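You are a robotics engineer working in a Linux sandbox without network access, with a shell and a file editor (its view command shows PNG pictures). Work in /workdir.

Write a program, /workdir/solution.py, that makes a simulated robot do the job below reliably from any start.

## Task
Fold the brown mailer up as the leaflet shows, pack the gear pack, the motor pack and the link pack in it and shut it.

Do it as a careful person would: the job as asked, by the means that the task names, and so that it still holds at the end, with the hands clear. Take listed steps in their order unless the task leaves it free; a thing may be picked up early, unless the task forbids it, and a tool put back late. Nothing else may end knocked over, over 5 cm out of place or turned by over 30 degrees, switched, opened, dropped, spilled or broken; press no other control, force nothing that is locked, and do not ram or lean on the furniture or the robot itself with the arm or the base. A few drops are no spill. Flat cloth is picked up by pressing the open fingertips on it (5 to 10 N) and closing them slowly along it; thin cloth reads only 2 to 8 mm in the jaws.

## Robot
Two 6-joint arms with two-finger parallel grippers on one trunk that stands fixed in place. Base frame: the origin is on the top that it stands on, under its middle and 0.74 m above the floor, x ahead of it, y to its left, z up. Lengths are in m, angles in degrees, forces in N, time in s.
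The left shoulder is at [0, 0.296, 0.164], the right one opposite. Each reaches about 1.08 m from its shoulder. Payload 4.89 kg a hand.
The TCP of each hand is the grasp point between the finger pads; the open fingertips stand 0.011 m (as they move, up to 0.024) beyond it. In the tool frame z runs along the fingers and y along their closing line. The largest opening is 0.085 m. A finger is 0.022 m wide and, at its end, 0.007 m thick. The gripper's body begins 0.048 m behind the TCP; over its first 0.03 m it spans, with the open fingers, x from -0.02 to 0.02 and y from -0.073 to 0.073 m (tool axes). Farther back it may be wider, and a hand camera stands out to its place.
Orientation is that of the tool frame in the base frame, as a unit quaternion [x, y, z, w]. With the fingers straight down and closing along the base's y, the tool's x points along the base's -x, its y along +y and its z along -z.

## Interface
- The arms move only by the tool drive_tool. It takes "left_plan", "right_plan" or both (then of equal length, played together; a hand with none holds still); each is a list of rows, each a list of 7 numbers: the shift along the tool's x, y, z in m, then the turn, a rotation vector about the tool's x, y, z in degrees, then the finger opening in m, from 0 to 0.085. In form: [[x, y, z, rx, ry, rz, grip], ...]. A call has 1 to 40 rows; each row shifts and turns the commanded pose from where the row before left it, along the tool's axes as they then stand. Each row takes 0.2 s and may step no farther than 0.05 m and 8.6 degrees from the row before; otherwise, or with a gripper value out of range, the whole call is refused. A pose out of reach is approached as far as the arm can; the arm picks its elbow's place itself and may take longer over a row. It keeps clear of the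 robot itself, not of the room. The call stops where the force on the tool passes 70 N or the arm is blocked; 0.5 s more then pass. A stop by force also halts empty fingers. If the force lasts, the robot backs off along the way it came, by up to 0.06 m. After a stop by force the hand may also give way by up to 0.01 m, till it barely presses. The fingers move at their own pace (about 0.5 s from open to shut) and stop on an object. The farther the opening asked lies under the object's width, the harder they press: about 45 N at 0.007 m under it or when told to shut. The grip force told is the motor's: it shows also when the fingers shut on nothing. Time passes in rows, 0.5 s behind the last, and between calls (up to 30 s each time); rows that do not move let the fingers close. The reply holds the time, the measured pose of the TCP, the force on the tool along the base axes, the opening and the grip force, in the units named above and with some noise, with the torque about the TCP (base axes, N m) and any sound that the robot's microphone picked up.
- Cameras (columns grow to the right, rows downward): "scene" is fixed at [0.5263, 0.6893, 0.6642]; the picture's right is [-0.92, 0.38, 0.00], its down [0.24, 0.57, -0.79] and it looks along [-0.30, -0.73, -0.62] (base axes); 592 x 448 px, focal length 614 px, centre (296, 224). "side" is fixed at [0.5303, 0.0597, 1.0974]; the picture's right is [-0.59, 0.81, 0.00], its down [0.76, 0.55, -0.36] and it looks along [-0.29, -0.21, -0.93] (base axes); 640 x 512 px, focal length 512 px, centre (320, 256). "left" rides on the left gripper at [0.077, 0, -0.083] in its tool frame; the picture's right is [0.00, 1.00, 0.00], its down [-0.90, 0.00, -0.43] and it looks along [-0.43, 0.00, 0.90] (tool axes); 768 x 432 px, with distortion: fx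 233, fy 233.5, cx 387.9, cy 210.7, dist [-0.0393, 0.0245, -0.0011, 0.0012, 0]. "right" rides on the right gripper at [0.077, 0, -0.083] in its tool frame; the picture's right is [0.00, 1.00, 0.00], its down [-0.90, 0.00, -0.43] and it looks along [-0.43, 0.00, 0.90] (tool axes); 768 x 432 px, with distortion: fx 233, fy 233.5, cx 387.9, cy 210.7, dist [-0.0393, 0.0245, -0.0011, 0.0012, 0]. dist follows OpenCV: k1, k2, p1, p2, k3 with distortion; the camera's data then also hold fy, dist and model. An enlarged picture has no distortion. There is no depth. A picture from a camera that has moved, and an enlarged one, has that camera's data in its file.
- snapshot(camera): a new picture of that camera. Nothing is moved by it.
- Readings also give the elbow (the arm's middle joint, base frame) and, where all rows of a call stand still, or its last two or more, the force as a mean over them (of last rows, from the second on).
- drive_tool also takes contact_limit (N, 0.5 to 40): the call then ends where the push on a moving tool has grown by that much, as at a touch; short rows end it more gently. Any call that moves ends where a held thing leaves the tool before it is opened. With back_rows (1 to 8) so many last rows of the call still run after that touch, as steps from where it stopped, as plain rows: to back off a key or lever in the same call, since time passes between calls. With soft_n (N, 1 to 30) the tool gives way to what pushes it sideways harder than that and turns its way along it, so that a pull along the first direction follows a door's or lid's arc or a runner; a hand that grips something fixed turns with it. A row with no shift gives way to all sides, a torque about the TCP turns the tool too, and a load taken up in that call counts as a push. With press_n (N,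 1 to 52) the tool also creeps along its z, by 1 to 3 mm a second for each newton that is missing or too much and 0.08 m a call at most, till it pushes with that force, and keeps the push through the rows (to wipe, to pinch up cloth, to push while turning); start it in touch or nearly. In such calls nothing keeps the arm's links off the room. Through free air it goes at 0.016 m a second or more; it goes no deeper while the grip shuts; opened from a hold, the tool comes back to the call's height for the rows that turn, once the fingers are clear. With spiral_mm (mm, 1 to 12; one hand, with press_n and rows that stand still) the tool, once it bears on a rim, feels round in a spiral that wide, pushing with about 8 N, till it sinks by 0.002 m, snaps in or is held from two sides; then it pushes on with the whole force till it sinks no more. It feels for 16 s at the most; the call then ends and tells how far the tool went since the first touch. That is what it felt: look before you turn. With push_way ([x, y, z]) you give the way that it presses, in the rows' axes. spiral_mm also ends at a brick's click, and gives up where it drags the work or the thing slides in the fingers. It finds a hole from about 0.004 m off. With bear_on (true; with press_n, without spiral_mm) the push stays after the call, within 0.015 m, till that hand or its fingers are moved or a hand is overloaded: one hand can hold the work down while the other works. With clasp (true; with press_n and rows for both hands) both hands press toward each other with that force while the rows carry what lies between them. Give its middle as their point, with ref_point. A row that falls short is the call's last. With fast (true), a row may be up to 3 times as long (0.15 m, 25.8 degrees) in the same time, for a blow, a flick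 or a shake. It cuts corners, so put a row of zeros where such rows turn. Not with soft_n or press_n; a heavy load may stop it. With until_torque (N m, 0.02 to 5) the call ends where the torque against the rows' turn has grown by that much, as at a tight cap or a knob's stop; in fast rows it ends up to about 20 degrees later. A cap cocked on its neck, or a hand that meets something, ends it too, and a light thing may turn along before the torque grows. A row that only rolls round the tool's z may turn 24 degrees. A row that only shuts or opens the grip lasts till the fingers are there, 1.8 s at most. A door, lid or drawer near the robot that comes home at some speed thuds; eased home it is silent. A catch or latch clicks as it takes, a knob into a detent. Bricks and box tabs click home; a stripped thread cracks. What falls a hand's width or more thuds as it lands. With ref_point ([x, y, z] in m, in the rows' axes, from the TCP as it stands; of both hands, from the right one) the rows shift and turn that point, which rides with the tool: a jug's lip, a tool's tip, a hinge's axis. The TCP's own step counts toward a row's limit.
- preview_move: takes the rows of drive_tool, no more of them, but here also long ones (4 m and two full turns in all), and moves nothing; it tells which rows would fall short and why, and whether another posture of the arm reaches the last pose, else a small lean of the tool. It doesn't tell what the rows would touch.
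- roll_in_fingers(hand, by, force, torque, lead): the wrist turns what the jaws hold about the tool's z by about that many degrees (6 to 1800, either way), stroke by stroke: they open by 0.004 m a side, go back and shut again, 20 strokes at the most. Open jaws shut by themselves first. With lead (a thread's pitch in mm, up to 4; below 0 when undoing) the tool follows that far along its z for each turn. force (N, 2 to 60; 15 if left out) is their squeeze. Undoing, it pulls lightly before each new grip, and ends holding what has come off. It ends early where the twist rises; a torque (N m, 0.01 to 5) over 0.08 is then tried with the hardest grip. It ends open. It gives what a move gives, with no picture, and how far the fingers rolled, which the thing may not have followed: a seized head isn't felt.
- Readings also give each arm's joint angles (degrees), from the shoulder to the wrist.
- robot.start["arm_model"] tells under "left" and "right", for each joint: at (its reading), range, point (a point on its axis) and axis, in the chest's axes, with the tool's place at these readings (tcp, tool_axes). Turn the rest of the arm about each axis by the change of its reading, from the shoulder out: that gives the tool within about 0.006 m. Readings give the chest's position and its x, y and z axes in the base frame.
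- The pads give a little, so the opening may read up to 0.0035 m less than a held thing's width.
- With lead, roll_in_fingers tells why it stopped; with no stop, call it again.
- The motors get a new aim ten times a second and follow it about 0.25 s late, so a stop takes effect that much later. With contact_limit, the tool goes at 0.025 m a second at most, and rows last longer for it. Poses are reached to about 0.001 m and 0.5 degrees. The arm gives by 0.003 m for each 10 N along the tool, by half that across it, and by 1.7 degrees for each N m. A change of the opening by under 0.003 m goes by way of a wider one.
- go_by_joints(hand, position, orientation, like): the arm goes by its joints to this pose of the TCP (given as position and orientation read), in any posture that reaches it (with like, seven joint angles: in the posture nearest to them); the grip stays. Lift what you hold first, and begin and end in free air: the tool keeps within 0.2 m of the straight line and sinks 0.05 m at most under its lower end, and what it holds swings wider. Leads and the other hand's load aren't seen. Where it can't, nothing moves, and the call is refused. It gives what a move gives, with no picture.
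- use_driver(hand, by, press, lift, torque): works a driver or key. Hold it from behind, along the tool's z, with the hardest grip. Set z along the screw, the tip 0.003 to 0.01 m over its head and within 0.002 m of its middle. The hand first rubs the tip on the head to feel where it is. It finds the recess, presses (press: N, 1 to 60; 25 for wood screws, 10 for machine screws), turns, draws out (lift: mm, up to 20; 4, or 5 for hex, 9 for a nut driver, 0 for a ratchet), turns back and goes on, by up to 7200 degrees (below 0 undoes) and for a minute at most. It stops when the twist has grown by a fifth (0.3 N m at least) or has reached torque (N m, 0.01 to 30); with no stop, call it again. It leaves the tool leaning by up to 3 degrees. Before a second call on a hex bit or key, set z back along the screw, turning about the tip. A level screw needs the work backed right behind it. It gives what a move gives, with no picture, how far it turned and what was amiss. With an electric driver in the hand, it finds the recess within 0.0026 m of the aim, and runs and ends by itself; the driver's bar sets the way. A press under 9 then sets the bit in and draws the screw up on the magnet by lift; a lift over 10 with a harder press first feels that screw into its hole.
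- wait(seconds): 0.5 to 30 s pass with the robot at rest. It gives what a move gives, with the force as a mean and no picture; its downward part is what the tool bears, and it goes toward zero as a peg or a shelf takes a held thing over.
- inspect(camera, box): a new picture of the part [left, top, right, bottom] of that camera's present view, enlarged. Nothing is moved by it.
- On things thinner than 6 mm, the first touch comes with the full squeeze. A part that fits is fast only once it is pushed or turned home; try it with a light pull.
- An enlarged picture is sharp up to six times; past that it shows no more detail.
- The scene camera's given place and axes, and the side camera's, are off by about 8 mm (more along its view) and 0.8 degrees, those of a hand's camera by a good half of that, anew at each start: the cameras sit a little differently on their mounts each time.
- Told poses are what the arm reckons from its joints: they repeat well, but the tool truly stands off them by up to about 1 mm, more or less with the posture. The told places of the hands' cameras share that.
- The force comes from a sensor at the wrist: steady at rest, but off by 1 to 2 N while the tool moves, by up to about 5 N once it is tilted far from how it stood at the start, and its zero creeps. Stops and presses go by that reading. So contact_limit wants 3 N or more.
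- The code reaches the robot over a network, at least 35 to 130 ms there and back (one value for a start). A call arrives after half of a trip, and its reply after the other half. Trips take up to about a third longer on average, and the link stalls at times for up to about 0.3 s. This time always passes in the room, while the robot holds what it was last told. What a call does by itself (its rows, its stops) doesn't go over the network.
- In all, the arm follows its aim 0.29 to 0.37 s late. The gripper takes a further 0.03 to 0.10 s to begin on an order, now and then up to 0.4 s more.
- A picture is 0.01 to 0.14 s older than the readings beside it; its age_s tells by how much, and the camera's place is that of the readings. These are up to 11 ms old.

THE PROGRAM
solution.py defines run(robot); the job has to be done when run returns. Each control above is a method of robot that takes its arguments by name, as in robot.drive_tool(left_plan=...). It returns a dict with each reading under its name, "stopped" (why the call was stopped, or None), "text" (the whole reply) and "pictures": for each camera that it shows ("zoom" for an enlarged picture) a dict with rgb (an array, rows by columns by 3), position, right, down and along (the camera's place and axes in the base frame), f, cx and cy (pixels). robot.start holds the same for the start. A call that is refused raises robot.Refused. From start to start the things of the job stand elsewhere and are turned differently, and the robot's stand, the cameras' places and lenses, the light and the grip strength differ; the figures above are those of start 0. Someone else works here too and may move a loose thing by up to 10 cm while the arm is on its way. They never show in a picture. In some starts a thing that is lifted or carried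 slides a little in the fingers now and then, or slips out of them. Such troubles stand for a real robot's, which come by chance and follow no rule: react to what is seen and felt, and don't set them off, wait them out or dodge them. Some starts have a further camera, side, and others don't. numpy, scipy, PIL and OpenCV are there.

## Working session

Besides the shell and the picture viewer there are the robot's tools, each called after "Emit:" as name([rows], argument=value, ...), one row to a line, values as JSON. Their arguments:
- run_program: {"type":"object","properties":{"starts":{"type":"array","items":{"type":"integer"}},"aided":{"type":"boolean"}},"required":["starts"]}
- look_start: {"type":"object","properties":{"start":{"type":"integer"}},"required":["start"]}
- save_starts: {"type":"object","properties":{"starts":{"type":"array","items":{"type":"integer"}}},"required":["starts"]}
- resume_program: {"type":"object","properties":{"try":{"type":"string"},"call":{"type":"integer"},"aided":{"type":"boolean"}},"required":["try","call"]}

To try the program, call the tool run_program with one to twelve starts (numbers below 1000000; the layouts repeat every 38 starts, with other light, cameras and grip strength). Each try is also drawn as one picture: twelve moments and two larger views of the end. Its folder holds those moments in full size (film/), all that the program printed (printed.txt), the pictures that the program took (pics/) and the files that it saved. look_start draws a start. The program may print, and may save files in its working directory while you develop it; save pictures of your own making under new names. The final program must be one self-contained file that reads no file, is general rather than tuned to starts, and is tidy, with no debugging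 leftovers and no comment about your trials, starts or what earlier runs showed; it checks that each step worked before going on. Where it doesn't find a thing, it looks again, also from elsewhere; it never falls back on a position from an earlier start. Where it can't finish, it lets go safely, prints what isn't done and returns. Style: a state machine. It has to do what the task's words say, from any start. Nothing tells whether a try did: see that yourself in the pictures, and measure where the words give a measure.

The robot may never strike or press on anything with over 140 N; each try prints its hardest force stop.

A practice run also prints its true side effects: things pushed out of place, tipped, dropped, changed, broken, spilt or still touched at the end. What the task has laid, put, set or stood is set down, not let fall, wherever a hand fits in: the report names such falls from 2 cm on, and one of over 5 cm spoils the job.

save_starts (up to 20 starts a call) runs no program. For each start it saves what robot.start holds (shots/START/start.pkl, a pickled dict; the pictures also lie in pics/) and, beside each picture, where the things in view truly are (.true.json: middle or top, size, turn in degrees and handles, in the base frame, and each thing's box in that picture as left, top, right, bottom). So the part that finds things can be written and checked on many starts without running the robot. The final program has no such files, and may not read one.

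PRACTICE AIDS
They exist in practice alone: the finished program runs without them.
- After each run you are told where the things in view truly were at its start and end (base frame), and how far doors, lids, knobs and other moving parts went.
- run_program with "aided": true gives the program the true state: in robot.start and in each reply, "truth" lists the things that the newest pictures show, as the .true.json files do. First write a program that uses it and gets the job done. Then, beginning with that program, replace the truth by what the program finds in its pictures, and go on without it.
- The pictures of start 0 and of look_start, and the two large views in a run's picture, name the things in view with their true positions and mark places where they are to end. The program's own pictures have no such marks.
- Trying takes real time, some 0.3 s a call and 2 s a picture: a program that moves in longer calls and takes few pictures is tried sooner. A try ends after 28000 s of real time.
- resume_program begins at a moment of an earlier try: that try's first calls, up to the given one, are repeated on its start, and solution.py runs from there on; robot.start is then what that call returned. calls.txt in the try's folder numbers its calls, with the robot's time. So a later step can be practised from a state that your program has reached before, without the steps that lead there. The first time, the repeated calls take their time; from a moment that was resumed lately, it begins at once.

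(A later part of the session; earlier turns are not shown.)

```bash
cd /workdir && wc -l dev/parts/* && cat dev/build
```

```text
  142 dev/parts/a_head.py
  287 dev/parts/b_rig.py
   72 dev/parts/c_model.py
  347 dev/parts/c_sight.py
  328 dev/parts/d_fold.py
  110 dev/parts/e_lid.py
  240 dev/parts/f_packs.py
  249 dev/parts/g_job.py
    2 dev/parts/z_run.py
 1777 total
#!/bin/bash
# dev/build [experiment file]: without one, the final program
cd /workdir
if [ -n "$1" ]; then cat dev/parts/[a-h]_*.py dev/aid.py "$1" > solution.py; else cat dev/parts/*.py > solution.py; fi
python3 -m py_compile solution.py && wc -l solution.py; rm -rf __pycache__
```

```bash
cd /workdir && cat dev/parts/a_head* dev/parts/b_rig* dev/parts/c_model*
```

```text
"""Fold a roll-end mailer, put three packs in it and shut it.

The job is a state machine (class Job). One hand holds the card down while the other
bends each crease so far past square that it springs back to where it belongs.

Lengths are in mm and angles in degrees, except in the calls to the robot. The mailer's
frame has its origin under the middle of its floor, x along the hinge of the lid, y toward
the lid and z up. A `side` is the sign of x in that frame and an `end` the sign of y.
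"""
import re
from collections import defaultdict, namedtuple
from contextlib import suppress
from enum import Enum
from functools import partial
from itertools import chain, product

import cv2
import numpy as np
from scipy.ndimage import map_coordinates
from scipy.spatial.transform import Rotation

HANDS = ('left', 'right')
FLANK = {'left': 1, 'right': -1}
SIGNS = (1, -1)
X, Y, Z = np.eye(3)

Pose = namedtuple('Pose', 'p R grip')


class Trouble(Exception):
    """A step did not go as it should."""


# ---------------------------------------------------------------- geometry

def sin(angle):
    return np.sin(np.radians(angle))


def cos(angle):
    return np.cos(np.radians(angle))


def bearing(x, y):
    return np.degrees(np.arctan2(y, x))


def wrap(angle, period=360):
    return (angle + period / 2) % period - period / 2


def vec(*parts):
    return np.array(parts, float)


def unit(v):
    return np.asarray(v, float) / np.linalg.norm(v)


def rot(axis, angle):
    return Rotation.from_rotvec(unit(axis) * angle, degrees=True).as_matrix()


def turn_between(R0, R1):
    """The rotation vector from R0 to R1, in the axes of R0."""
    return Rotation.from_matrix(R0.T @ R1).as_rotvec(degrees=True)


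def blend(a, b, share):
    part = Rotation.from_rotvec(turn_between(a.R, b.R) * share, degrees=True).as_matrix()
    return Pose(a.p + (b.p - a.p) * share, a.R @ part, a.grip + (b.grip - a.grip) * share)


def shifted(pose, by):
    return pose._replace(p=pose.p + by)


def other(hand):
    return HANDS[hand == 'left']


def finger_reach(grip):
    """How far the fingertips stand beyond the TCP at this opening."""
    return np.interp(grip, (0, 15, 30, 50, 70, 85), (23.9, 24.2, 23.4, 20.6, 16.0, 10.7))


def regrip(pose, grip):
    """The pose with another opening and the fingertips as far out as before."""
    return Pose(pose.p + pose.R[:, 2] * (finger_reach(pose.grip) - finger_reach(grip)), pose.R, grip)


class Frame:
    """A place and heading on the table, in which poses of the fingertips are given."""

    def __init__(self, x, y, yaw):
        self.origin, self.yaw, self.R = vec(x, y, 0), yaw, rot(Z, yaw)

    def to_base(self, points):
        return np.asarray(points, float) @ self.R.T + self.origin

    def to_local(self, points):
        return (points - self.origin) @ self.R

    def pose(self, tip, camera, grip=0, lean=(0, 0), edge=None, jaw=None):
        """The pose that puts the fingertips at `tip`.

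        The wrist leans from upright toward `lean` by that vector's length, and the hand's
        camera stands out toward `camera`. The point meant is the middle between the tips,
        or their rim toward `edge`, or the inside of the one finger that lies toward `jaw`.
        """
        tilt = np.hypot(*lean)
        along = -(rot((-lean[1], lean[0], 0), tilt) @ Z if tilt else Z)
        across = unit(np.cross(along, camera))
        R = self.R @ np.column_stack([np.cross(across, along), across, along])
        return Pose(self.to_base(tip) - R @ self._on_tip(R, grip, edge, jaw), R, grip)

    def tip(self, pose, edge=None, jaw=None):
        """Where the fingertips of a pose are, in this frame."""
        return self.to_local(pose.p + pose.R @ self._on_tip(pose.R, pose.grip, edge, jaw))

    def swung(self, pose, pivot, angle, axis=X):
        """The pose turned about a line in this frame."""
        R, pivot = rot(self.R @ axis, angle), self.to_base(pivot)
        return Pose(pivot + R @ (pose.p - pivot), R @ pose.R, pose.grip)

    def _on_tip(self, R, grip, edge, jaw):
        point = Z * finger_reach(grip)
        if edge is not None:
            point += np.clip(4 * R.T @ self.R @ unit(edge), -1, 1) * (11, 7, 0)
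        if jaw is not None:
            point[1] = np.sign(R[:, 1] @ self.R @ jaw) * grip / 2
        return point


ROOM = Frame(0, 0, 0)


def rest_pose(hand):
    """Where a hand waits, out of the other's way."""
    return ROOM.pose((540, FLANK[hand] * 450, 320), -X, 85)


# ---------------------------------------------------------------- arms

def segment_gap(a, b):
    """The clearance between two capsules, each given as (end, end, radius)."""
    u, v, w = a[1] - a[0], b[1] - b[0], a[0] - b[0]
    uu, uv, vv, uw, vw = u @ u, u @ v, v @ v, u @ w, v @ w
    s = min(max((uv * vw - vv * uw) / (uu * vv - uv * uv + 1e-6), 0), 1)
    t = min(max((uv * s + vw) / vv, 0), 1)
    s = min(max((uv * t - uw) / uu, 0), 1)
    return np.linalg.norm(w + s * u - t * v) - a[2] - b[2]


class Arm:
    """The kinematics of one arm, from the model that the robot gives."""

    JOINTS = [0, 1, 3, 4, 5, 6]
    WRIST = 240
    ROOM = 27
    ELBOW_RANGE = 42, 160
    # Behind the robot are a wall and what leans on it: the elbow keeps off the one, the rest ahead of a slope.
    ELBOW_ROOM = 195
    BACK = unit((1, 0, 0.78))
    MAST = ((vec(0, 0, 0), vec(0, 0, 800), 25), (vec(-50, 0, 85), vec(50, 0, 85), 30),
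            (vec(0, 0, 0), vec(0, 0, 20), 50))

    def __init__(self, model, chest):
        self.at = np.array(model['at'])[self.JOINTS]
        self.limits = np.array(model['range'])[self.JOINTS]
        self.limits[2] = np.clip(self.limits[2], *self.ELBOW_RANGE)
        self.points = (np.array(model['point'])[self.JOINTS] + chest) * 1000
        self.axes = np.array([unit(model['axis'][j]) for j in self.JOINTS])
        self.tcp = (np.array(model['tcp']) + chest) * 1000
        self.tool = Rotation.from_matrix(np.array(model['tool_axes']).T).as_matrix()

    def forward(self, joints):
        """The tool's place and axes, and a point on and the axis of each joint."""
        R, t, points, axes = np.eye(3), np.zeros(3), [], []
        turns = Rotation.from_rotvec(self.axes * (joints - self.at)[:, None], degrees=True)
        for point, axis, turn in zip(self.points, self.axes, turns.as_matrix()):
            points.append(R @ point + t)
            axes.append(R @ axis)
            t, R = t + R @ (point - turn @ point), R @ turn
        return R @ self.tcp + t, R @ self.tool, np.array(points), np.array(axes)

    def inverse(self, pose, joints=None):
        """The joints for a pose, with the elbow up and the wrist over the hand; or None."""
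        wrist = pose.p - self.WRIST * pose.R[:, 2]
        if joints is None:
            swing = bearing(*(wrist - self.points[0])[:2]) - bearing(*(self.tcp - self.points[0])[:2])
            heading = wrap(self.at[0] + swing * self.axes[0, 2] - 10)
            joints = vec(heading, 0, 120, 120, 90, heading)
            twist = self.forward(joints)[1].T @ pose.R
            roll = bearing(twist[0, 0] + twist[1, 1], twist[1, 0] - twist[0, 1])
            joints[5] += roll * np.sign(self.axes[5] @ self.tool[:, 2])
        for _ in range(30):
            p, R, points, axes = self.forward(joints)
            p = p - self.WRIST * R[:, 2]
            miss = np.r_[(wrist - p) / 1000, Rotation.from_matrix(pose.R @ R.T).as_rotvec()]
            if np.abs(miss).max() < 3e-4:
                return np.r_[joints[:5], wrap(joints[5])]
            J = np.vstack([np.cross(axes, p - points).T / 1000, axes.T])
            step = np.degrees(J.T @ np.linalg.solve(J @ J.T + 1e-5 * np.eye(6), miss))
            joints = joints + step * min(1, 20 / np.abs(step).max())
        return None

    def links(self, joints, grip=85):
        """Capsules round the foot, shoulder, upper arm, elbow, forearm, wrist, camera and fingers."""
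        p, R, at, _ = self.forward(joints)
        out, along = unit(at[1] - at[0]), R[:, 2]
        elbow = at[2] + out * ((at[1] - at[2]) @ out)
        wrist = at[5] + along * ((at[4] - at[5]) @ along)
        return [(at[0] * (1, 1, 0), at[0], 74), (at[0], at[1] + 15 * out, 60), (at[1], elbow, 50),
                (elbow + 15 * out, at[2], 60), (at[2], at[3], 42),
                (at[3] - 25 * unit(at[4] - at[3]), at[4], 42),
                (at[4] - 25 * unit(wrist - at[4]), wrist, 42),
                (wrist - 25 * along, p - 110 * along, 42),
                (p + R @ (80, 0, -96), p + R @ (40, 0, -120), 20),
                *[(p + R @ (0, finger * (30 + 0.3 * grip), -50), p + R @ (0, finger * (2 + grip / 2), 5), 29)
                  for finger in SIGNS]]

    def room(self, joints, grip=85):
        """How far a posture is from trouble: the least clearance, in mm or degrees."""
        if joints is None:
            return -100.0
        links = self.links(joints, grip)
        gaps = [segment_gap(a, b) for a, b in product(links[4:], self.MAST)]
        gaps += [segment_gap(a, b) for a, b in product(links[5:], links[:3])]
        gaps += [segment_gap(a, links[4]) for a in links[7:]]
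        gaps += [min(a[2], b[2]) - radius for a, b, radius in links[4:7]]
        gaps += [min(a @ self.BACK, b @ self.BACK) + 60 - radius for a, b, radius in links[4:]]
        gaps += [min(links[3][0][0], links[3][1][0]) + self.ELBOW_ROOM + self.ROOM]
        return min(*gaps, 20 + 2 * np.min(np.c_[joints - self.limits[:, 0], self.limits[:, 1] - joints]))

    def crossing(self, a, b, joints):
        """Poses between two others: on a straight line, or round the arm's foot where that is in the way."""
        first, last = self.inverse(a, joints), self.inverse(b)
        if first is None or last is None:
            raise Trouble('a pose is out of reach')
        count = int(max(np.linalg.norm(b.p - a.p) / 70, np.abs(last - first).max() / 15,
                        np.linalg.norm(turn_between(a.R, b.R)) / 15)) + 1
        shares = np.arange(1, count) / count
        postures = [first + (last - first) * share for share in shares]
        room_at = partial(self.room, grip=b.grip)
        enough = min(self.ROOM + 8, room_at(first) - 1, room_at(last) - 1)

        def bent(share, joints, bulge):
            (p, R, _, _), line = self.forward(joints), a.p + (b.p - a.p) * share
            if bulge is None:
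                return Pose(line, R, 0)
            p += bulge * sin(180 * share) ** 0.6 * unit((p - self.points[0]) * (1, 1, 0))
            return Pose(vec(*p[:2], max(p[2], line[2])), R, 0)

        tried = []
        for bulge in (None, 0, 40, 90):
            way = [bent(share, joints, bulge) for share, joints in zip(shares, postures)]
            room = min(map(room_at, map(self.inverse, way, postures)), default=enough)
            if room >= enough:
                return way
            tried.append((room, way))
        return max(tried, key=lambda entry: entry[0])[1]


class Rig:
    """Both arms: turns lists of poses into rows and keeps the newest readings."""

    ROW_TIME = 0.2

    def __init__(self, robot):
        self.robot, self.reading = robot, robot.start
        chest = np.array(robot.start['chest position'])
        self.arms = {hand: Arm(robot.start['arm_model'][hand], chest) for hand in HANDS}
        self.aim = {hand: self.pose(hand) for hand in HANDS}
        self.loaded = set()
        self.clicks = 0

    def pose(self, hand):
        return Pose(np.array(self.reading[hand + '_position']) * 1000,
                    Rotation.from_quat(self.reading[hand + '_orientation']).as_matrix(),
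                    float(np.clip(self.reading[hand + '_width'] * 1000, 0, 85)))

    def force(self, hand):
        return np.array(self.reading[hand + '_ft_force'])

    def joints(self, hand):
        return np.array(self.reading[hand + '_joint angles'])[Arm.JOINTS]

    def room(self, hand, *poses):
        arm = self.arms[hand]
        return min(arm.room(arm.inverse(pose), pose.grip) for pose in poses)

    def move(self, hand, *poses, **options):
        """Take one hand through the poses; see `drive`."""
        return self.drive({hand: poses}, **options)

    def drive(self, ways, speed=100, turn=40, flow=False, rest=0, **options):
        """Take the hands through their poses; True where a contact limit ended the move.

        With `flow` the poses are samples of one curve, else each is a corner.
        """
        steps = {hand: self._steps(self.aim[hand], poses, speed, turn, flow, options.get('fast'))
                 for hand, poses in ways.items()}
        count = max(map(len, steps.values())) + rest
        steps = {hand: way + way[-1:] * (count - len(way)) for hand, way in steps.items()}
        done = restarts = 0
        while done < count:
            stop = self._send({hand: way[done:done + 40] for hand, way in steps.items()}, options)
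            if not stop:
                done += 40
            elif 'as much as was asked' in stop:
                return True
            elif 'left the tool' in stop and not self.loaded & set(ways) and restarts < 4:
                row = re.search(r'row (\d+)', stop)
                ahead = done + (int(row.group(1)) - 1 if row else 0)
                joins = {hand: self._steps(self.aim[hand], [way[ahead]], speed, turn, False, False)
                         for hand, way in steps.items()}
                longest = max(map(len, joins.values()))
                steps = {hand: way + way[-1:] * (longest - len(way)) + steps[hand][ahead + 1:]
                         for hand, way in joins.items()}
                done, count, restarts = 0, count - ahead - 1 + longest, restarts + 1
            else:
                raise Trouble(stop)
        for hand in ways:
            self._settle(hand)
        return False

    def _settle(self, hand):
        """Make up for what a hand has fallen short by."""
        goal = self.aim[hand]
        for _ in range(3):
            if not self._astray(hand):
                return
            self.take_stock(hand)
            if self._send({hand: self._steps(self.aim[hand], [goal], 60, 30, False, False)[:40]}, {}):
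                break
        self.take_stock(hand)
        raise Trouble(f'the {hand} hand fell short of its aim')

    def _astray(self, hand):
        """Whether a hand is farther from its aim than the load on it explains."""
        pose, aim, load = self.pose(hand), self.aim[hand], np.linalg.norm(self.force(hand))
        return (np.linalg.norm(pose.p - aim.p) > 2.8 + 0.6 * load
                or np.linalg.norm(turn_between(pose.R, aim.R)) > 1.5 + 0.15 * load)

    def take_stock(self, hand):
        """Reckon the next move from where the hand is, not from where it was sent."""
        self.aim[hand] = self.pose(hand)._replace(grip=self.aim[hand].grip)

    def overhead(self, hand, pose, height):
        """The pose lifted to a height: straight up or, where the arm has no room for that, at a slant."""
        out = unit((pose.p - self.arms[hand].points[1]) * (1, 1, 0))
        lifted = [shifted(pose, max(height - pose.p[2], 0) * (Z + slope * out)) for slope in (0, 0.25, 0.5, -0.5)]
        enough = min(Arm.ROOM, self.room(hand, pose) - 1)
        return next((top for top in lifted if self.room(hand, top, blend(pose, top, 0.5)) >= enough), lifted[0])

    def travel(self, goals, over):
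        """Go through free air: up to the height `over`, across, and down to the goals."""
        ways = {}
        for hand, goal in goals.items():
            a, b = self.overhead(hand, self.aim[hand], over), self.overhead(hand, goal, over)
            way = self.arms[hand].crossing(a, b, self.joints(hand))
            ways[hand] = [a, *[pose._replace(grip=goal.grip) for pose in way], b, goal]
        if self.loaded & set(goals):
            self.drive(ways, speed=180)
        else:
            self.drive(ways, speed=360, turn=110, fast=True)

    def make_way(self, hand):
        """Send the other hand to its resting place."""
        rest = rest_pose(other(hand))
        if np.linalg.norm(self.aim[other(hand)].p - rest.p) > 30:
            self.travel({other(hand): rest}, 200)

    def press(self, hand, force, stroke=0):
        """Push down with this force, along a stroke or on the spot, and keep pushing afterwards."""
        self.move(hand, shifted(self.aim[hand], stroke), speed=40, rest=4, press_n=force, bear_on=True,
                  push_way=[float(-part) for part in self.aim[hand].R[2]])

    def _steps(self, start, poses, speed, turn, flow, pause):
        """One pose for each row of a move."""
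        corners = [start, *poses]
        rows = [max(np.linalg.norm(b.p - a.p) / speed, np.linalg.norm(turn_between(a.R, b.R)) / turn,
                    abs(b.grip - a.grip) / 500, 1e-6) / self.ROW_TIME for a, b in zip(corners, corners[1:])]
        steps = []
        if flow:
            marks = np.r_[0, np.cumsum(rows)]
            for mark in np.linspace(0, marks[-1], int(np.ceil(marks[-1])) + 1)[1:]:
                k = min(np.searchsorted(marks, mark) - 1, len(rows) - 1)
                steps.append(blend(corners[k], corners[k + 1], (mark - marks[k]) / rows[k]))
        else:
            heading = np.zeros(3)
            for a, b, length in zip(corners, corners[1:], rows):
                if length < 1e-3:
                    continue
                count, way = int(np.ceil(length)), b.p - a.p
                if pause:
                    # Fast rows cut corners, so the hand waits there: the longer, the sharper the corner.
                    straight = np.linalg.norm(heading) * np.linalg.norm(way)
                    steps += [a for corner in (22, 60) if heading @ way < cos(corner) * straight]
                steps += [blend(a, b, k / count) for k in range(1, count + 1)]
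                heading = way
        grip, final = start.grip, poses[-1].grip
        for k, step in enumerate(steps):
            # The gripper opens wider on its way whenever it is told a change of under 3 mm.
            wanted = final if abs(step.grip - final) < 3.2 else step.grip
            grip = wanted if abs(wanted - grip) >= 3.2 else grip
            steps[k] = step._replace(grip=grip)
        return steps or [start]

    def _send(self, steps, options):
        plans, aims = {}, dict(self.aim)
        for hand, way in steps.items():
            plans[hand + '_plan'] = [
                [float(x) for x in (*a.R.T @ (b.p - a.p) / 1000, *turn_between(a.R, b.R), b.grip / 1000)]
                for a, b in zip([self.aim[hand], *way], way)]
            aims[hand] = way[-1]
        try:
            self.reading = self.robot.drive_tool(**plans, **options)
        except self.robot.Refused as refusal:
            raise Trouble(f'a move was refused: {refusal}') from refusal
        self.aim = aims
        self.clicks += 'click' in self.reading['text']
        if self.reading['stopped'] or 'press_n' in options:
            for hand in steps:
                self.take_stock(hand)
        return self.reading['stopped']


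# ---------------------------------------------------------------- the things

HALF_LENGTH, HALF_WIDTH, DEPTH, CARD = 108.3, 66.5, 73.0, 3.0
LID_LENGTH = 129.0
STRIP, LATCHED = ('outer', 'ridge', 'inner'), 90
PACKS = {'gear': vec(90, 55, 16), 'link': vec(70, 48, 16), 'motor': vec(80, 44, 17)}

Panel = namedtuple('Panel', 'parent hinge axis outline')
Bend = namedtuple('Bend', 'crease expected least', defaults=[-180])


def blank():
    """The panels of the flat blank, each after the one that it hangs on."""
    def mirrored(half):
        return half + [(-x, y) for x, y in reversed(half)]

    def strip(side, half):
        return [(side * x, y) for y, x in mirrored([(y, x) for x, y in half])]

    panels = {'floor': (None, (0, 0), X, mirrored([(108.3, -66.5), (108.3, 66.5)]))}
    for end in SIGNS:
        panels['wall', end] = 'floor', (0, end * 66.5), end * X, mirrored([(105, end * 66.5), (105, end * 139.5)])
    panels['lid'] = ('wall', 1), (0, 139.5), X, mirrored([(97, 139.5), (97, 268.5)])
    panels['tuck'] = 'lid', (0, 268.5), X, mirrored([(92, 268.5), (92, 318), (87, 330), (75, 335)])
    for side in SIGNS:
        axis = -side * Y
        for end in SIGNS:
            panels['ear', side, end] = ('wall', end), (side * 105, 0), axis, [
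                (side * x, end * y) for x, y in ((105, 69.5), (167, 69.5), (167, 122), (142, 135), (105, 138))]
        panels['outer', side] = 'floor', (side * 108.3, 0), axis, strip(side, [(108.3, 67.5), (181.3, 67.5)])
        panels['ridge', side] = ('outer', side), (side * 181.3, 0), axis, strip(side, [(181.3, 63.4), (188, 63.4)])
        panels['inner', side] = ('ridge', side), (side * 188, 0), axis, strip(
            side, [(188, 63.2), (259, 60.5), (259, 47), (261.5, 46), (261.5, 24.5), (259, 23.5)])
        panels['wing', side] = 'lid', (side * 97, 0), axis, [
            (side * x, y) for x, y in ((97, 141.5), (110, 144), (123, 151), (140, 166.6), (160.5, 196),
                                       (160.5, 239.5), (97, 262))]
    return {name: Panel(parent, vec(*hinge, CARD / 2), axis, np.c_[outline, np.full(len(outline), CARD / 2)])
            for name, (parent, hinge, axis, outline) in panels.items()}


PANELS = blank()


def unfold(angles):
    """The turn and shift that take each panel from the flat blank to its place at these angles."""
    places = {None: (np.eye(3), np.zeros(3))}
    turns = Rotation.from_rotvec([panel.axis * angles.get(name, 0) for name, panel in PANELS.items()], degrees=True)
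    for (name, panel), turn in zip(PANELS.items(), turns.as_matrix()):
        R, t = places[panel.parent]
        places[name] = R @ turn, t + R @ (panel.hinge - turn @ panel.hinge)
    return [places[name] for name in PANELS]


def mailer_shape(angles):
    """The corners of each panel in the mailer's frame."""
    return [panel.outline @ R.T + t for panel, (R, t) in zip(PANELS.values(), unfold(angles))]


def block(size):
    """The corners of a block that stands over the origin."""
    return np.array(list(product((-0.5, 0.5), (-0.5, 0.5), (0, 1)))) * size


def rim_points(spacing=5):
    """Points along the rims of the flat blank: their panel's number, their place and the rim's way."""
    rims = [(number, a + (b - a) * share, unit(b - a))
            for number, panel in enumerate(PANELS.values())
            for a, b in zip(panel.outline, np.roll(panel.outline, 1, axis=0))
            for share in np.linspace(0, 1, int(np.linalg.norm(b - a) / spacing) + 2)[1:-1]]
    return tuple(map(np.array, zip(*rims)))
```

```bash
cd /workdir && cat dev/parts/c_sight*
```

```text
# ---------------------------------------------------------------- sight

def grid(xs, ys, spacing, height=0):
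    x, y = np.meshgrid(np.arange(*xs, spacing), np.arange(*ys, spacing))
    return np.c_[x.ravel(), y.ravel(), np.full(x.size, height)].astype(float)


class Camera:
    """What has been learnt of a camera: the table's colour in it and the error of its mount."""

    def __init__(self):
        self.white, self.mount = None, np.zeros(6)


class View:
    """One picture. Its colours are log ratios: `warm` is nil on the table, `rosy` on table and card."""

    def __init__(self, picture, camera, hand=None):
        self.camera = camera
        self.position = np.array(picture['position']) * 1000
        self.axes = np.array([picture[key] for key in ('right', 'down', 'along')])
        self.focal = vec(picture['f'], picture.get('fy') or picture['f'])
        self.centre = vec(picture['cx'], picture['cy']) - 0.5
        self.dist = np.zeros(5) if picture.get('dist') is None else picture['dist']
        rgb = cv2.GaussianBlur(np.asarray(picture['rgb'], np.float32), (0, 0), 0.7)
        self.size = rgb.shape[:2]
        if camera.white is None:
            seen = self.sample(rgb, grid((100, 350), (-460, 460), 10))
            grey = seen[(seen.min(axis=1) > 40) & (seen.min(axis=1) > 0.75 * seen.max(axis=1))]
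            camera.white = np.median(grey / grey.mean(axis=1)[:, None], axis=0) if len(grey) else np.ones(3)
        red, green, blue = np.moveaxis(np.log(rgb / camera.white.astype(np.float32) + 4), 2, 0)
        self.warm, self.rosy = red - blue, 0.59 * red + 0.41 * blue - green
        self.lit = red > np.log(62)
        self.hidden = (red < np.log(50)) & (np.abs(self.warm) < 0.3) & (self.rosy < 0.15)
        self.hidden = cv2.morphologyEx(self.hidden.astype(np.uint8), cv2.MORPH_OPEN, np.ones((5, 5))) > 0
        if hand is not None:
            self.hidden |= self.paint(gripper_shape(hand)) > 0

    def project(self, points):
        """Columns and rows of points in the base frame."""
        mount = self.camera.mount
        seen = ((points - self.position) @ self.axes.T - mount[:3]) @ cv2.Rodrigues(np.radians(mount[3:]))[0]
        x, y = (seen[:, :2] / np.maximum(seen[:, 2:], 1)).T
        r2 = np.minimum(x * x + y * y, 5)
        k1, k2, p1, p2, k3 = self.dist
        swell = 1 + r2 * (k1 + r2 * (k2 + r2 * k3)) + 2 * np.clip(p1 * y + p2 * x, -0.1, 0.1)
        return np.c_[x * swell + p2 * r2, y * swell + p1 * r2] * self.focal + self.centre

    def sample(self, image, points):
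        """The values of an image at points in the base frame; zero out of view."""
        column, row = np.rint(self.project(points)).astype(int).T
        inside = (row >= 0) & (row < self.size[0]) & (column >= 0) & (column < self.size[1])
        return (image[row * inside, column * inside].T * inside).T

    def paint(self, solids):
        """The pixels that these convex solids cover."""
        canvas = np.zeros(self.size, np.uint8)
        corners = np.rint(8 * np.clip(self.project(np.vstack(solids)), -3000, 3000)).astype(np.int32)
        for part in np.split(corners, np.cumsum([len(solid) for solid in solids[:-1]], dtype=int)):
            cv2.fillConvexPoly(canvas, cv2.convexHull(part), 1, shift=3)
        return canvas

    def votes(self, thing):
        """For each pixel: 1 where a thing shows, -1 where it does not and 0 where it could be hidden."""
        if thing == 'mailer':
            shows = (self.warm > 0.3) & (np.abs(self.rosy) < 0.11)
        elif thing == 'gear':
            shows = filled((self.warm < -0.3) & (self.rosy > -0.03 - 0.12 * self.warm ** 2) & (self.rosy < 0.11))
        else:
            weight = np.clip(self.rosy - 0.2, 0, 0.2) * ~self.hidden
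            pink = cv2.GaussianBlur((self.rosy - 0.625 * self.warm) * weight, (0, 0), 5) > 0
            hue = {'link': pink, 'motor': ~pink, 'either': True}[thing]
            shows = filled((self.rosy > 0.11) & self.lit & ~self.hidden & hue)
        return np.where(self.hidden, 0, np.where(shows, 1, -1)).astype(np.int8)


def filled(mask):
    """The larger patches of a mask with their hollows filled: a pack's colour runs round a white label."""
    whole = np.zeros(mask.shape, np.uint8)
    for patch in cv2.findContours(mask.astype(np.uint8), cv2.RETR_EXTERNAL, cv2.CHAIN_APPROX_SIMPLE)[0]:
        if cv2.contourArea(patch) > 40:
            cv2.fillConvexPoly(whole, cv2.convexHull(patch), 1)
    return whole > 0


def gripper_shape(pose):
    """Solids round the fingers and the palm, a little too large."""
    half, reach = pose.grip / 2, finger_reach(pose.grip)
    tip = [(17, half - 6, reach + 7), (17, half + 14, reach + 7), (19, half - 6, reach - 42), (19, half + 24, reach - 38)]
    link = [(22, half - 6, reach - 42), (22, half + 36, reach - 42), (24, 80, -70), (24, 4, -72)]
    palm = [(24, 0, -56), (24, 34, -56), (24, 34, -75), (24, 0, -75)]
    return [np.array([(flank * x, finger * y, z) for x, y, z in part for flank in SIGNS]) @ pose.R.T + pose.p
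            for part in (tip, link, palm) for finger in SIGNS]


def agreement(polls, frame, shape):
    """The sum of the votes under a shape's outline, over pairs of a view and its votes."""
    solids = [frame.to_base(solid) for solid in shape]
    return sum(cv2.sumElems(view.paint(solids).view(np.int8) * votes)[0] for view, votes in polls)


def climb(polls, frame, shape, steps, radius):
    """Shift and turn a shape, by ever smaller steps, to where it agrees best with the votes."""
    place = vec(*frame.origin[:2], frame.yaw)
    best = agreement(polls, frame, shape)
    for step in steps:
        moved = True
        while moved:
            moved = False
            for way, sign in product(np.diag((step, step, np.degrees(step / radius))), SIGNS):
                score = agreement(polls, Frame(*place + sign * way), shape)
                if score > best:
                    best, place, moved = score, place + sign * way, True
    return Frame(*place), best


class OutlineFit:
    """Fits the mailer's place, the angles of its creases and the cameras' mounts to its outline."""

    NUMBER, POINT, WAY = rim_points()

    def __init__(self, views, frame, angles, slack, cameras=()):
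        self.views, self.angles, self.creases, self.cameras = views, dict(angles), list(slack), cameras
        self.start = np.concatenate([(*frame.origin[:2], frame.yaw), [angles.get(name, 0) for name in slack],
                                     *[camera.mount for camera in cameras]])
        self.spread = np.concatenate([(20, 20, 10), list(slack.values()), *[(6, 6, 6, 1, 1, 1)] * len(cameras)])
        values = self.start.copy()
        for reach in (9, 6, 4, 3, 3):
            self._adopt(values)
            matches = [self._match(view, reach) for view in views]
            miss = self._miss(matches, values)
            slopes = np.column_stack([(self._miss(matches, values + 0.05 * way) - miss) / 0.05
                                      for way in np.eye(len(values))])
            step = np.zeros(len(values))
            for _ in range(8):
                weights = 0.2 / (1 + ((miss + slopes @ step) / (reach / 5)) ** 2)
                step = np.linalg.solve(slopes.T * weights @ slopes + np.diag(self.spread ** -2.0),
                                       (self.start - values) / self.spread ** 2 - slopes.T * weights @ miss)
            values += step
        self.residual = self._miss(matches, values)
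        self.matched = np.sum(np.abs(self.residual) < 1.5)
        self.share = self.matched / max(sum(match[-1] for match in matches), 1)
        self.matches = matches

    def _adopt(self, values):
        self.frame = Frame(*values[:3])
        self.angles.update(zip(self.creases, values[3:]))
        for camera, mount in zip(self.cameras, values[3 + len(self.creases):].reshape(-1, 6)):
            camera.mount = mount.copy()
        self.turns, shifts = (np.array(part)[self.NUMBER] for part in zip(*unfold(self.angles)))
        self.points = self.frame.to_base(np.einsum('nij,nj->ni', self.turns, self.POINT) + shifts)

    def _match(self, view, reach):
        """Look across each rim that should stand against the background for the place where the card ends."""
        faces = self.turns[:, :, 2] @ self.frame.R.T
        skin = faces * CARD / 2 * np.sign(np.sum(faces * (view.position - self.points), axis=1))[:, None]
        at = view.project(self.points + skin)
        way = view.project(self.points + skin + np.einsum('nij,nj->ni', self.turns, self.WAY) @ self.frame.R.T) - at
        out = way[:, ::-1] * (1, -1) / (np.linalg.norm(way, axis=1)[:, None] + 1e-9)

        def across(image, offsets, beyond):
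            where = at[:, None] + out[:, None] * np.reshape(offsets, (-1, 1))
            return map_coordinates(image.astype(np.float32), where.T[::-1], order=1, cval=beyond).T

        covered = across(view.paint([self.frame.to_base(solid) for solid in mailer_shape(self.angles)]),
                         (-6, -3.5, 3.5, 6), 0) @ (1, 1, -1, -1)
        out *= np.sign(covered)[:, None]
        offsets = np.arange(-reach - 1.5, reach + 1.6, 0.5)
        due = (np.abs(covered) > 1.9) & (across(view.hidden, offsets, 1).max(axis=1) < 0.5)
        profile = across(np.clip(view.warm, 0, 0.55), offsets, 0)
        drop = profile[:, :-6] - profile[:, 6:]
        peak = np.argmax(drop, axis=1)
        found = due & (drop.max(axis=1) > 0.17) & (peak > 0) & (peak < drop.shape[1] - 1)
        hump = np.clip(drop - 0.7 * drop.max(axis=1)[:, None], 0, None)
        hump *= np.abs(np.arange(drop.shape[1]) - peak[:, None]) < 5
        edge = at + out * (hump @ offsets[3:-3] / (hump.sum(axis=1) + 1e-9))[:, None]
        return found, skin[found], edge[found], out[found], due.sum()

    def _miss(self, matches, values):
        self._adopt(values)
        return np.concatenate([np.sum((view.project(self.points[found] + skin) - edge) * out, axis=1)
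                               for view, (found, skin, edge, out, _) in zip(self.views, matches)])


def find_mailer(views, angles, near=None):
    """The mailer's rough place: sought from `near`, or else all over the table."""
    polls, shape = [(view, view.votes('mailer')) for view in views], mailer_shape(angles)
    if near is None:
        cells = grid((-50, 520), (-500, 500), 10, CARD)
        cells = cells[sum(view.sample(votes, cells) for view, votes in polls) > 0]
        if len(cells) < 100:
            raise Trouble('the mailer is not in sight')
        middle = np.mean([panel.mean(axis=0) for panel in shape], axis=0)
        near = max((Frame(*(cells.mean(axis=0) - rot(Z, yaw) @ middle)[:2], yaw) for yaw in range(-180, 180, 10)),
                   key=lambda frame: agreement(polls, frame, shape))
    return climb(polls, near, shape, (16, 8, 4, 2), 200)[0]


def find_angles(views, frame, expected, former):
    """The angles, after some creases were moved from `former`: those expected, unless others agree clearly better."""
    polls = [(view, view.votes('mailer')) for view in views]

    def best(angles, changes):
        def score(change):
            doubt = max((100 + abs(angle - angles[crease]) for crease, angle in change.items()), default=0)
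            return agreement(polls, frame, mailer_shape(angles | change)) - doubt

        return angles | max([{}, *changes], key=score)

    found = best(expected, [former])
    for crease, was in former.items():
        low, high = sorted((was, expected[crease]))
        found = best(found, [{crease: angle} for angle in np.arange(low - 20, high + 16, 4)
                             if abs(angle - found[crease]) > 17])
    return found


def find_pack(views, name, cells):
    """A pack's place on one of the cells, or None."""
    size = PACKS[name]
    polls, shape = [(view, view.votes(name)) for view in views], [block(size)]
    tally = np.array([view.sample(votes, cells + size[2] * Z) for view, votes in polls])
    cells = cells[2 * (tally > 0).sum(axis=0) > (tally < 0).sum(axis=0)]
    if len(cells) < 12:
        return None
    close = np.linalg.norm(cells[:, None] - cells, axis=2) < 50
    x, y, _ = cells[close[np.argmax(close.sum(axis=1))]].mean(axis=0)
    frame = max((Frame(x, y, yaw) for yaw in range(0, 180, 10)), key=lambda frame: agreement(polls, frame, shape))
    frame = climb(polls, frame, shape, (6, 3, 1.5, 0.6), 35)[0]
    for view, votes in polls:
        if agreement([(view, votes)], frame, shape) > 0.4 * view.paint([frame.to_base(shape[0])]).sum() > 60:
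            return frame
    return None


def find_table_edge(views):
    """How far ahead the table ends; infinite where no edge shows."""
    xs, steps = np.arange(300, 580, 2), []
    cells = grid((300, 580), (-480, 480), 2)
    for view in views:
        clear = view.sample(~view.hidden & (np.abs(view.warm) < 0.25), cells).reshape(-1, len(xs))
        warm = view.sample(view.warm, cells).reshape(-1, len(xs))
        steps.append(np.ma.array(warm[:, 6:] - warm[:, :-6], mask=~(clear[:, 6:] & clear[:, :-6])))
    step = np.convolve(np.ma.median(np.ma.vstack(steps), axis=0).filled(0), np.ones(5) / 5, 'same')
    return xs[np.argmax(step) + 3] if step.max() > 0.04 else np.inf


class Eyes:
    """Takes the pictures and keeps what they showed: the mailer's place and angles, the packs, the table."""

    # Where the left hand looks from: x, y, z and the bearing of its camera. The right hand mirrors it.
    SURVEY = ((430, 230, 280, 5), (300, 190, 250, 90), (330, 190, 220, 180))
    SEARCH = ((330, 330, 260, 180), (220, 130, 240, 135), (370, 480, 250, 150), (430, 230, 280, 5))
    CELL = 3

    def __init__(self, rig):
        self.rig, self.cameras = rig, defaultdict(Camera)
        self.views, self.box, self.edge = [], None, np.inf
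        self.angles, self.packs, self.contents = dict.fromkeys(PANELS, 0), {}, {}

    def look(self, *names):
        return [View(self.rig.robot.snapshot(camera=name)['pictures'][name], self.cameras[name],
                     self.rig.pose(name) if name in HANDS else None) for name in names]

    def look_from(self, x, y, z, camera, hands=HANDS, middle=0):
        """Take pictures from either side of a middle line; where that lies aside, only the farther hand follows it."""
        goals = {hand: ROOM.pose((x, flank * (y + min(flank * middle, 0)), z), (cos(camera), flank * sin(camera), 0), 85)
                 for hand, flank in FLANK.items() if hand in hands}
        across = [hand for hand in hands if FLANK[hand] * self.rig.aim[hand].p[1] < -120]
        for group in filter(None, (across, hands)):
            self.rig.travel({hand: goals[hand] for hand in group}, max(z, *[self.rig.aim[hand].p[2] for hand in group]))
        return self.look(*hands)

    def survey(self):
        """Find everything. The flat blank, seen from several sides, also tells how the cameras sit."""
        self.views = views = [view for place in self.SURVEY for view in self.look_from(*place)]
        fit = OutlineFit(views, find_mailer(views, self.angles), self.angles, {}, [self.cameras[hand] for hand in HANDS])
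        if fit.share < 0.8:
            self.cameras.clear()
            raise Trouble('the pictures do not agree on where the mailer lies')
        self.box, self.edge = fit.frame, find_table_edge(views)
        self.packs = {name: find_pack(views, name, self.table()) for name in PACKS}

    def table(self):
        """The cells of the table, but for those between the mailer's walls."""
        cells = grid((-80, min(self.edge, 520)), (-660, 660), 5)
        if self.angles['wall', 1] < 45:
            return cells
        return cells[np.any(np.abs(self.box.to_local(cells)[:, :2]) > (HALF_LENGTH, HALF_WIDTH), axis=1)]

    def watch(self, *bends, hands=HANDS):
        """Look at the mailer from above, after these bends have been made."""
        expected = self.angles | {bend.crease: bend.expected for bend in bends}
        x, y, _ = self.box.origin
        lid_stands = 60 < expected['wall', 1] + expected['lid'] < 150
        place = (x + 45, 215, 290) if lid_stands else (max(x, 315) - 30, 180, 220)
        self.views = self.look_from(*place, 90, hands, np.clip(y, -60, 60))
        fit = self._fit(self.box, expected)
        angles = find_angles(self.views, fit.frame, fit.angles, {bend.crease: self.angles[bend.crease] for bend in bends})
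        if angles != fit.angles:
            fit = self._fit(fit.frame, angles)
        if fit.share < 0.45:
            raise Trouble('the mailer does not look as it should')
        self.box, self.angles = fit.frame, fit.angles

    def confirm(self, hand):
        """Make sure that nobody has moved the mailer since the last look."""
        self.views = self.look(hand)
        fit = self._fit(self.box, self.angles)
        if np.linalg.norm(fit.frame.origin - self.box.origin) > 7 or abs(wrap(fit.frame.yaw - self.box.yaw)) > 3:
            raise Trouble('the mailer has been moved')

    def _fit(self, frame, angles):
        """The better of two fits: one from where the mailer was, one from where it seems to be."""
        slack = {name: 6 for name, angle in angles.items()
                 if name != 'floor' and not (name[0] in STRIP and angle in (0, LATCHED))}
        fit, rough = OutlineFit(self.views, frame, angles, slack), find_mailer(self.views, angles, frame)
        if np.linalg.norm(rough.origin - fit.frame.origin) < 6 and abs(wrap(rough.yaw - fit.frame.yaw)) < 3:
            return fit
        return max(fit, OutlineFit(self.views, rough, angles, slack), key=lambda fit: fit.share)

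    def search(self, name):
        """Find a pack on the table, from one place after another."""
        fixed = [camera for camera in self.rig.robot.start['pictures'] if camera not in HANDS]
        rounds = chain((self.look_from(*place) for place in self.SEARCH), map(self.look, fixed))
        for view in chain.from_iterable(rounds):
            self.packs[name] = find_pack([view], name, self.table())
            if self.packs[name]:
                return
        raise Trouble(f'the {name} pack is not in sight')

    def look_in(self, hand):
        """Look straight down into the mailer, and keep the cells of its floor on which packs show.

        In the shade of the walls, red and pink cannot be told apart.
        """
        self.rig.make_way(hand)
        self.rig.travel({hand: self.box.pose((0, 55, 150), -Y, 85)}, 160)
        view, cells = self.look(hand)[0], grid((-99, 100), (-63, 64), self.CELL, CARD + 16)
        self.contents = {kind: cells[view.sample(view.votes(kind), self.box.to_base(cells)) > 0]
                         for kind in ('gear', 'either')}

    def filling(self, name):
        """How much of the mailer's floor shows a pack's colour, in units of that pack's top."""
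        return len(self.contents[name if name == 'gear' else 'either']) * self.CELL ** 2 / PACKS[name][:2].prod()
```

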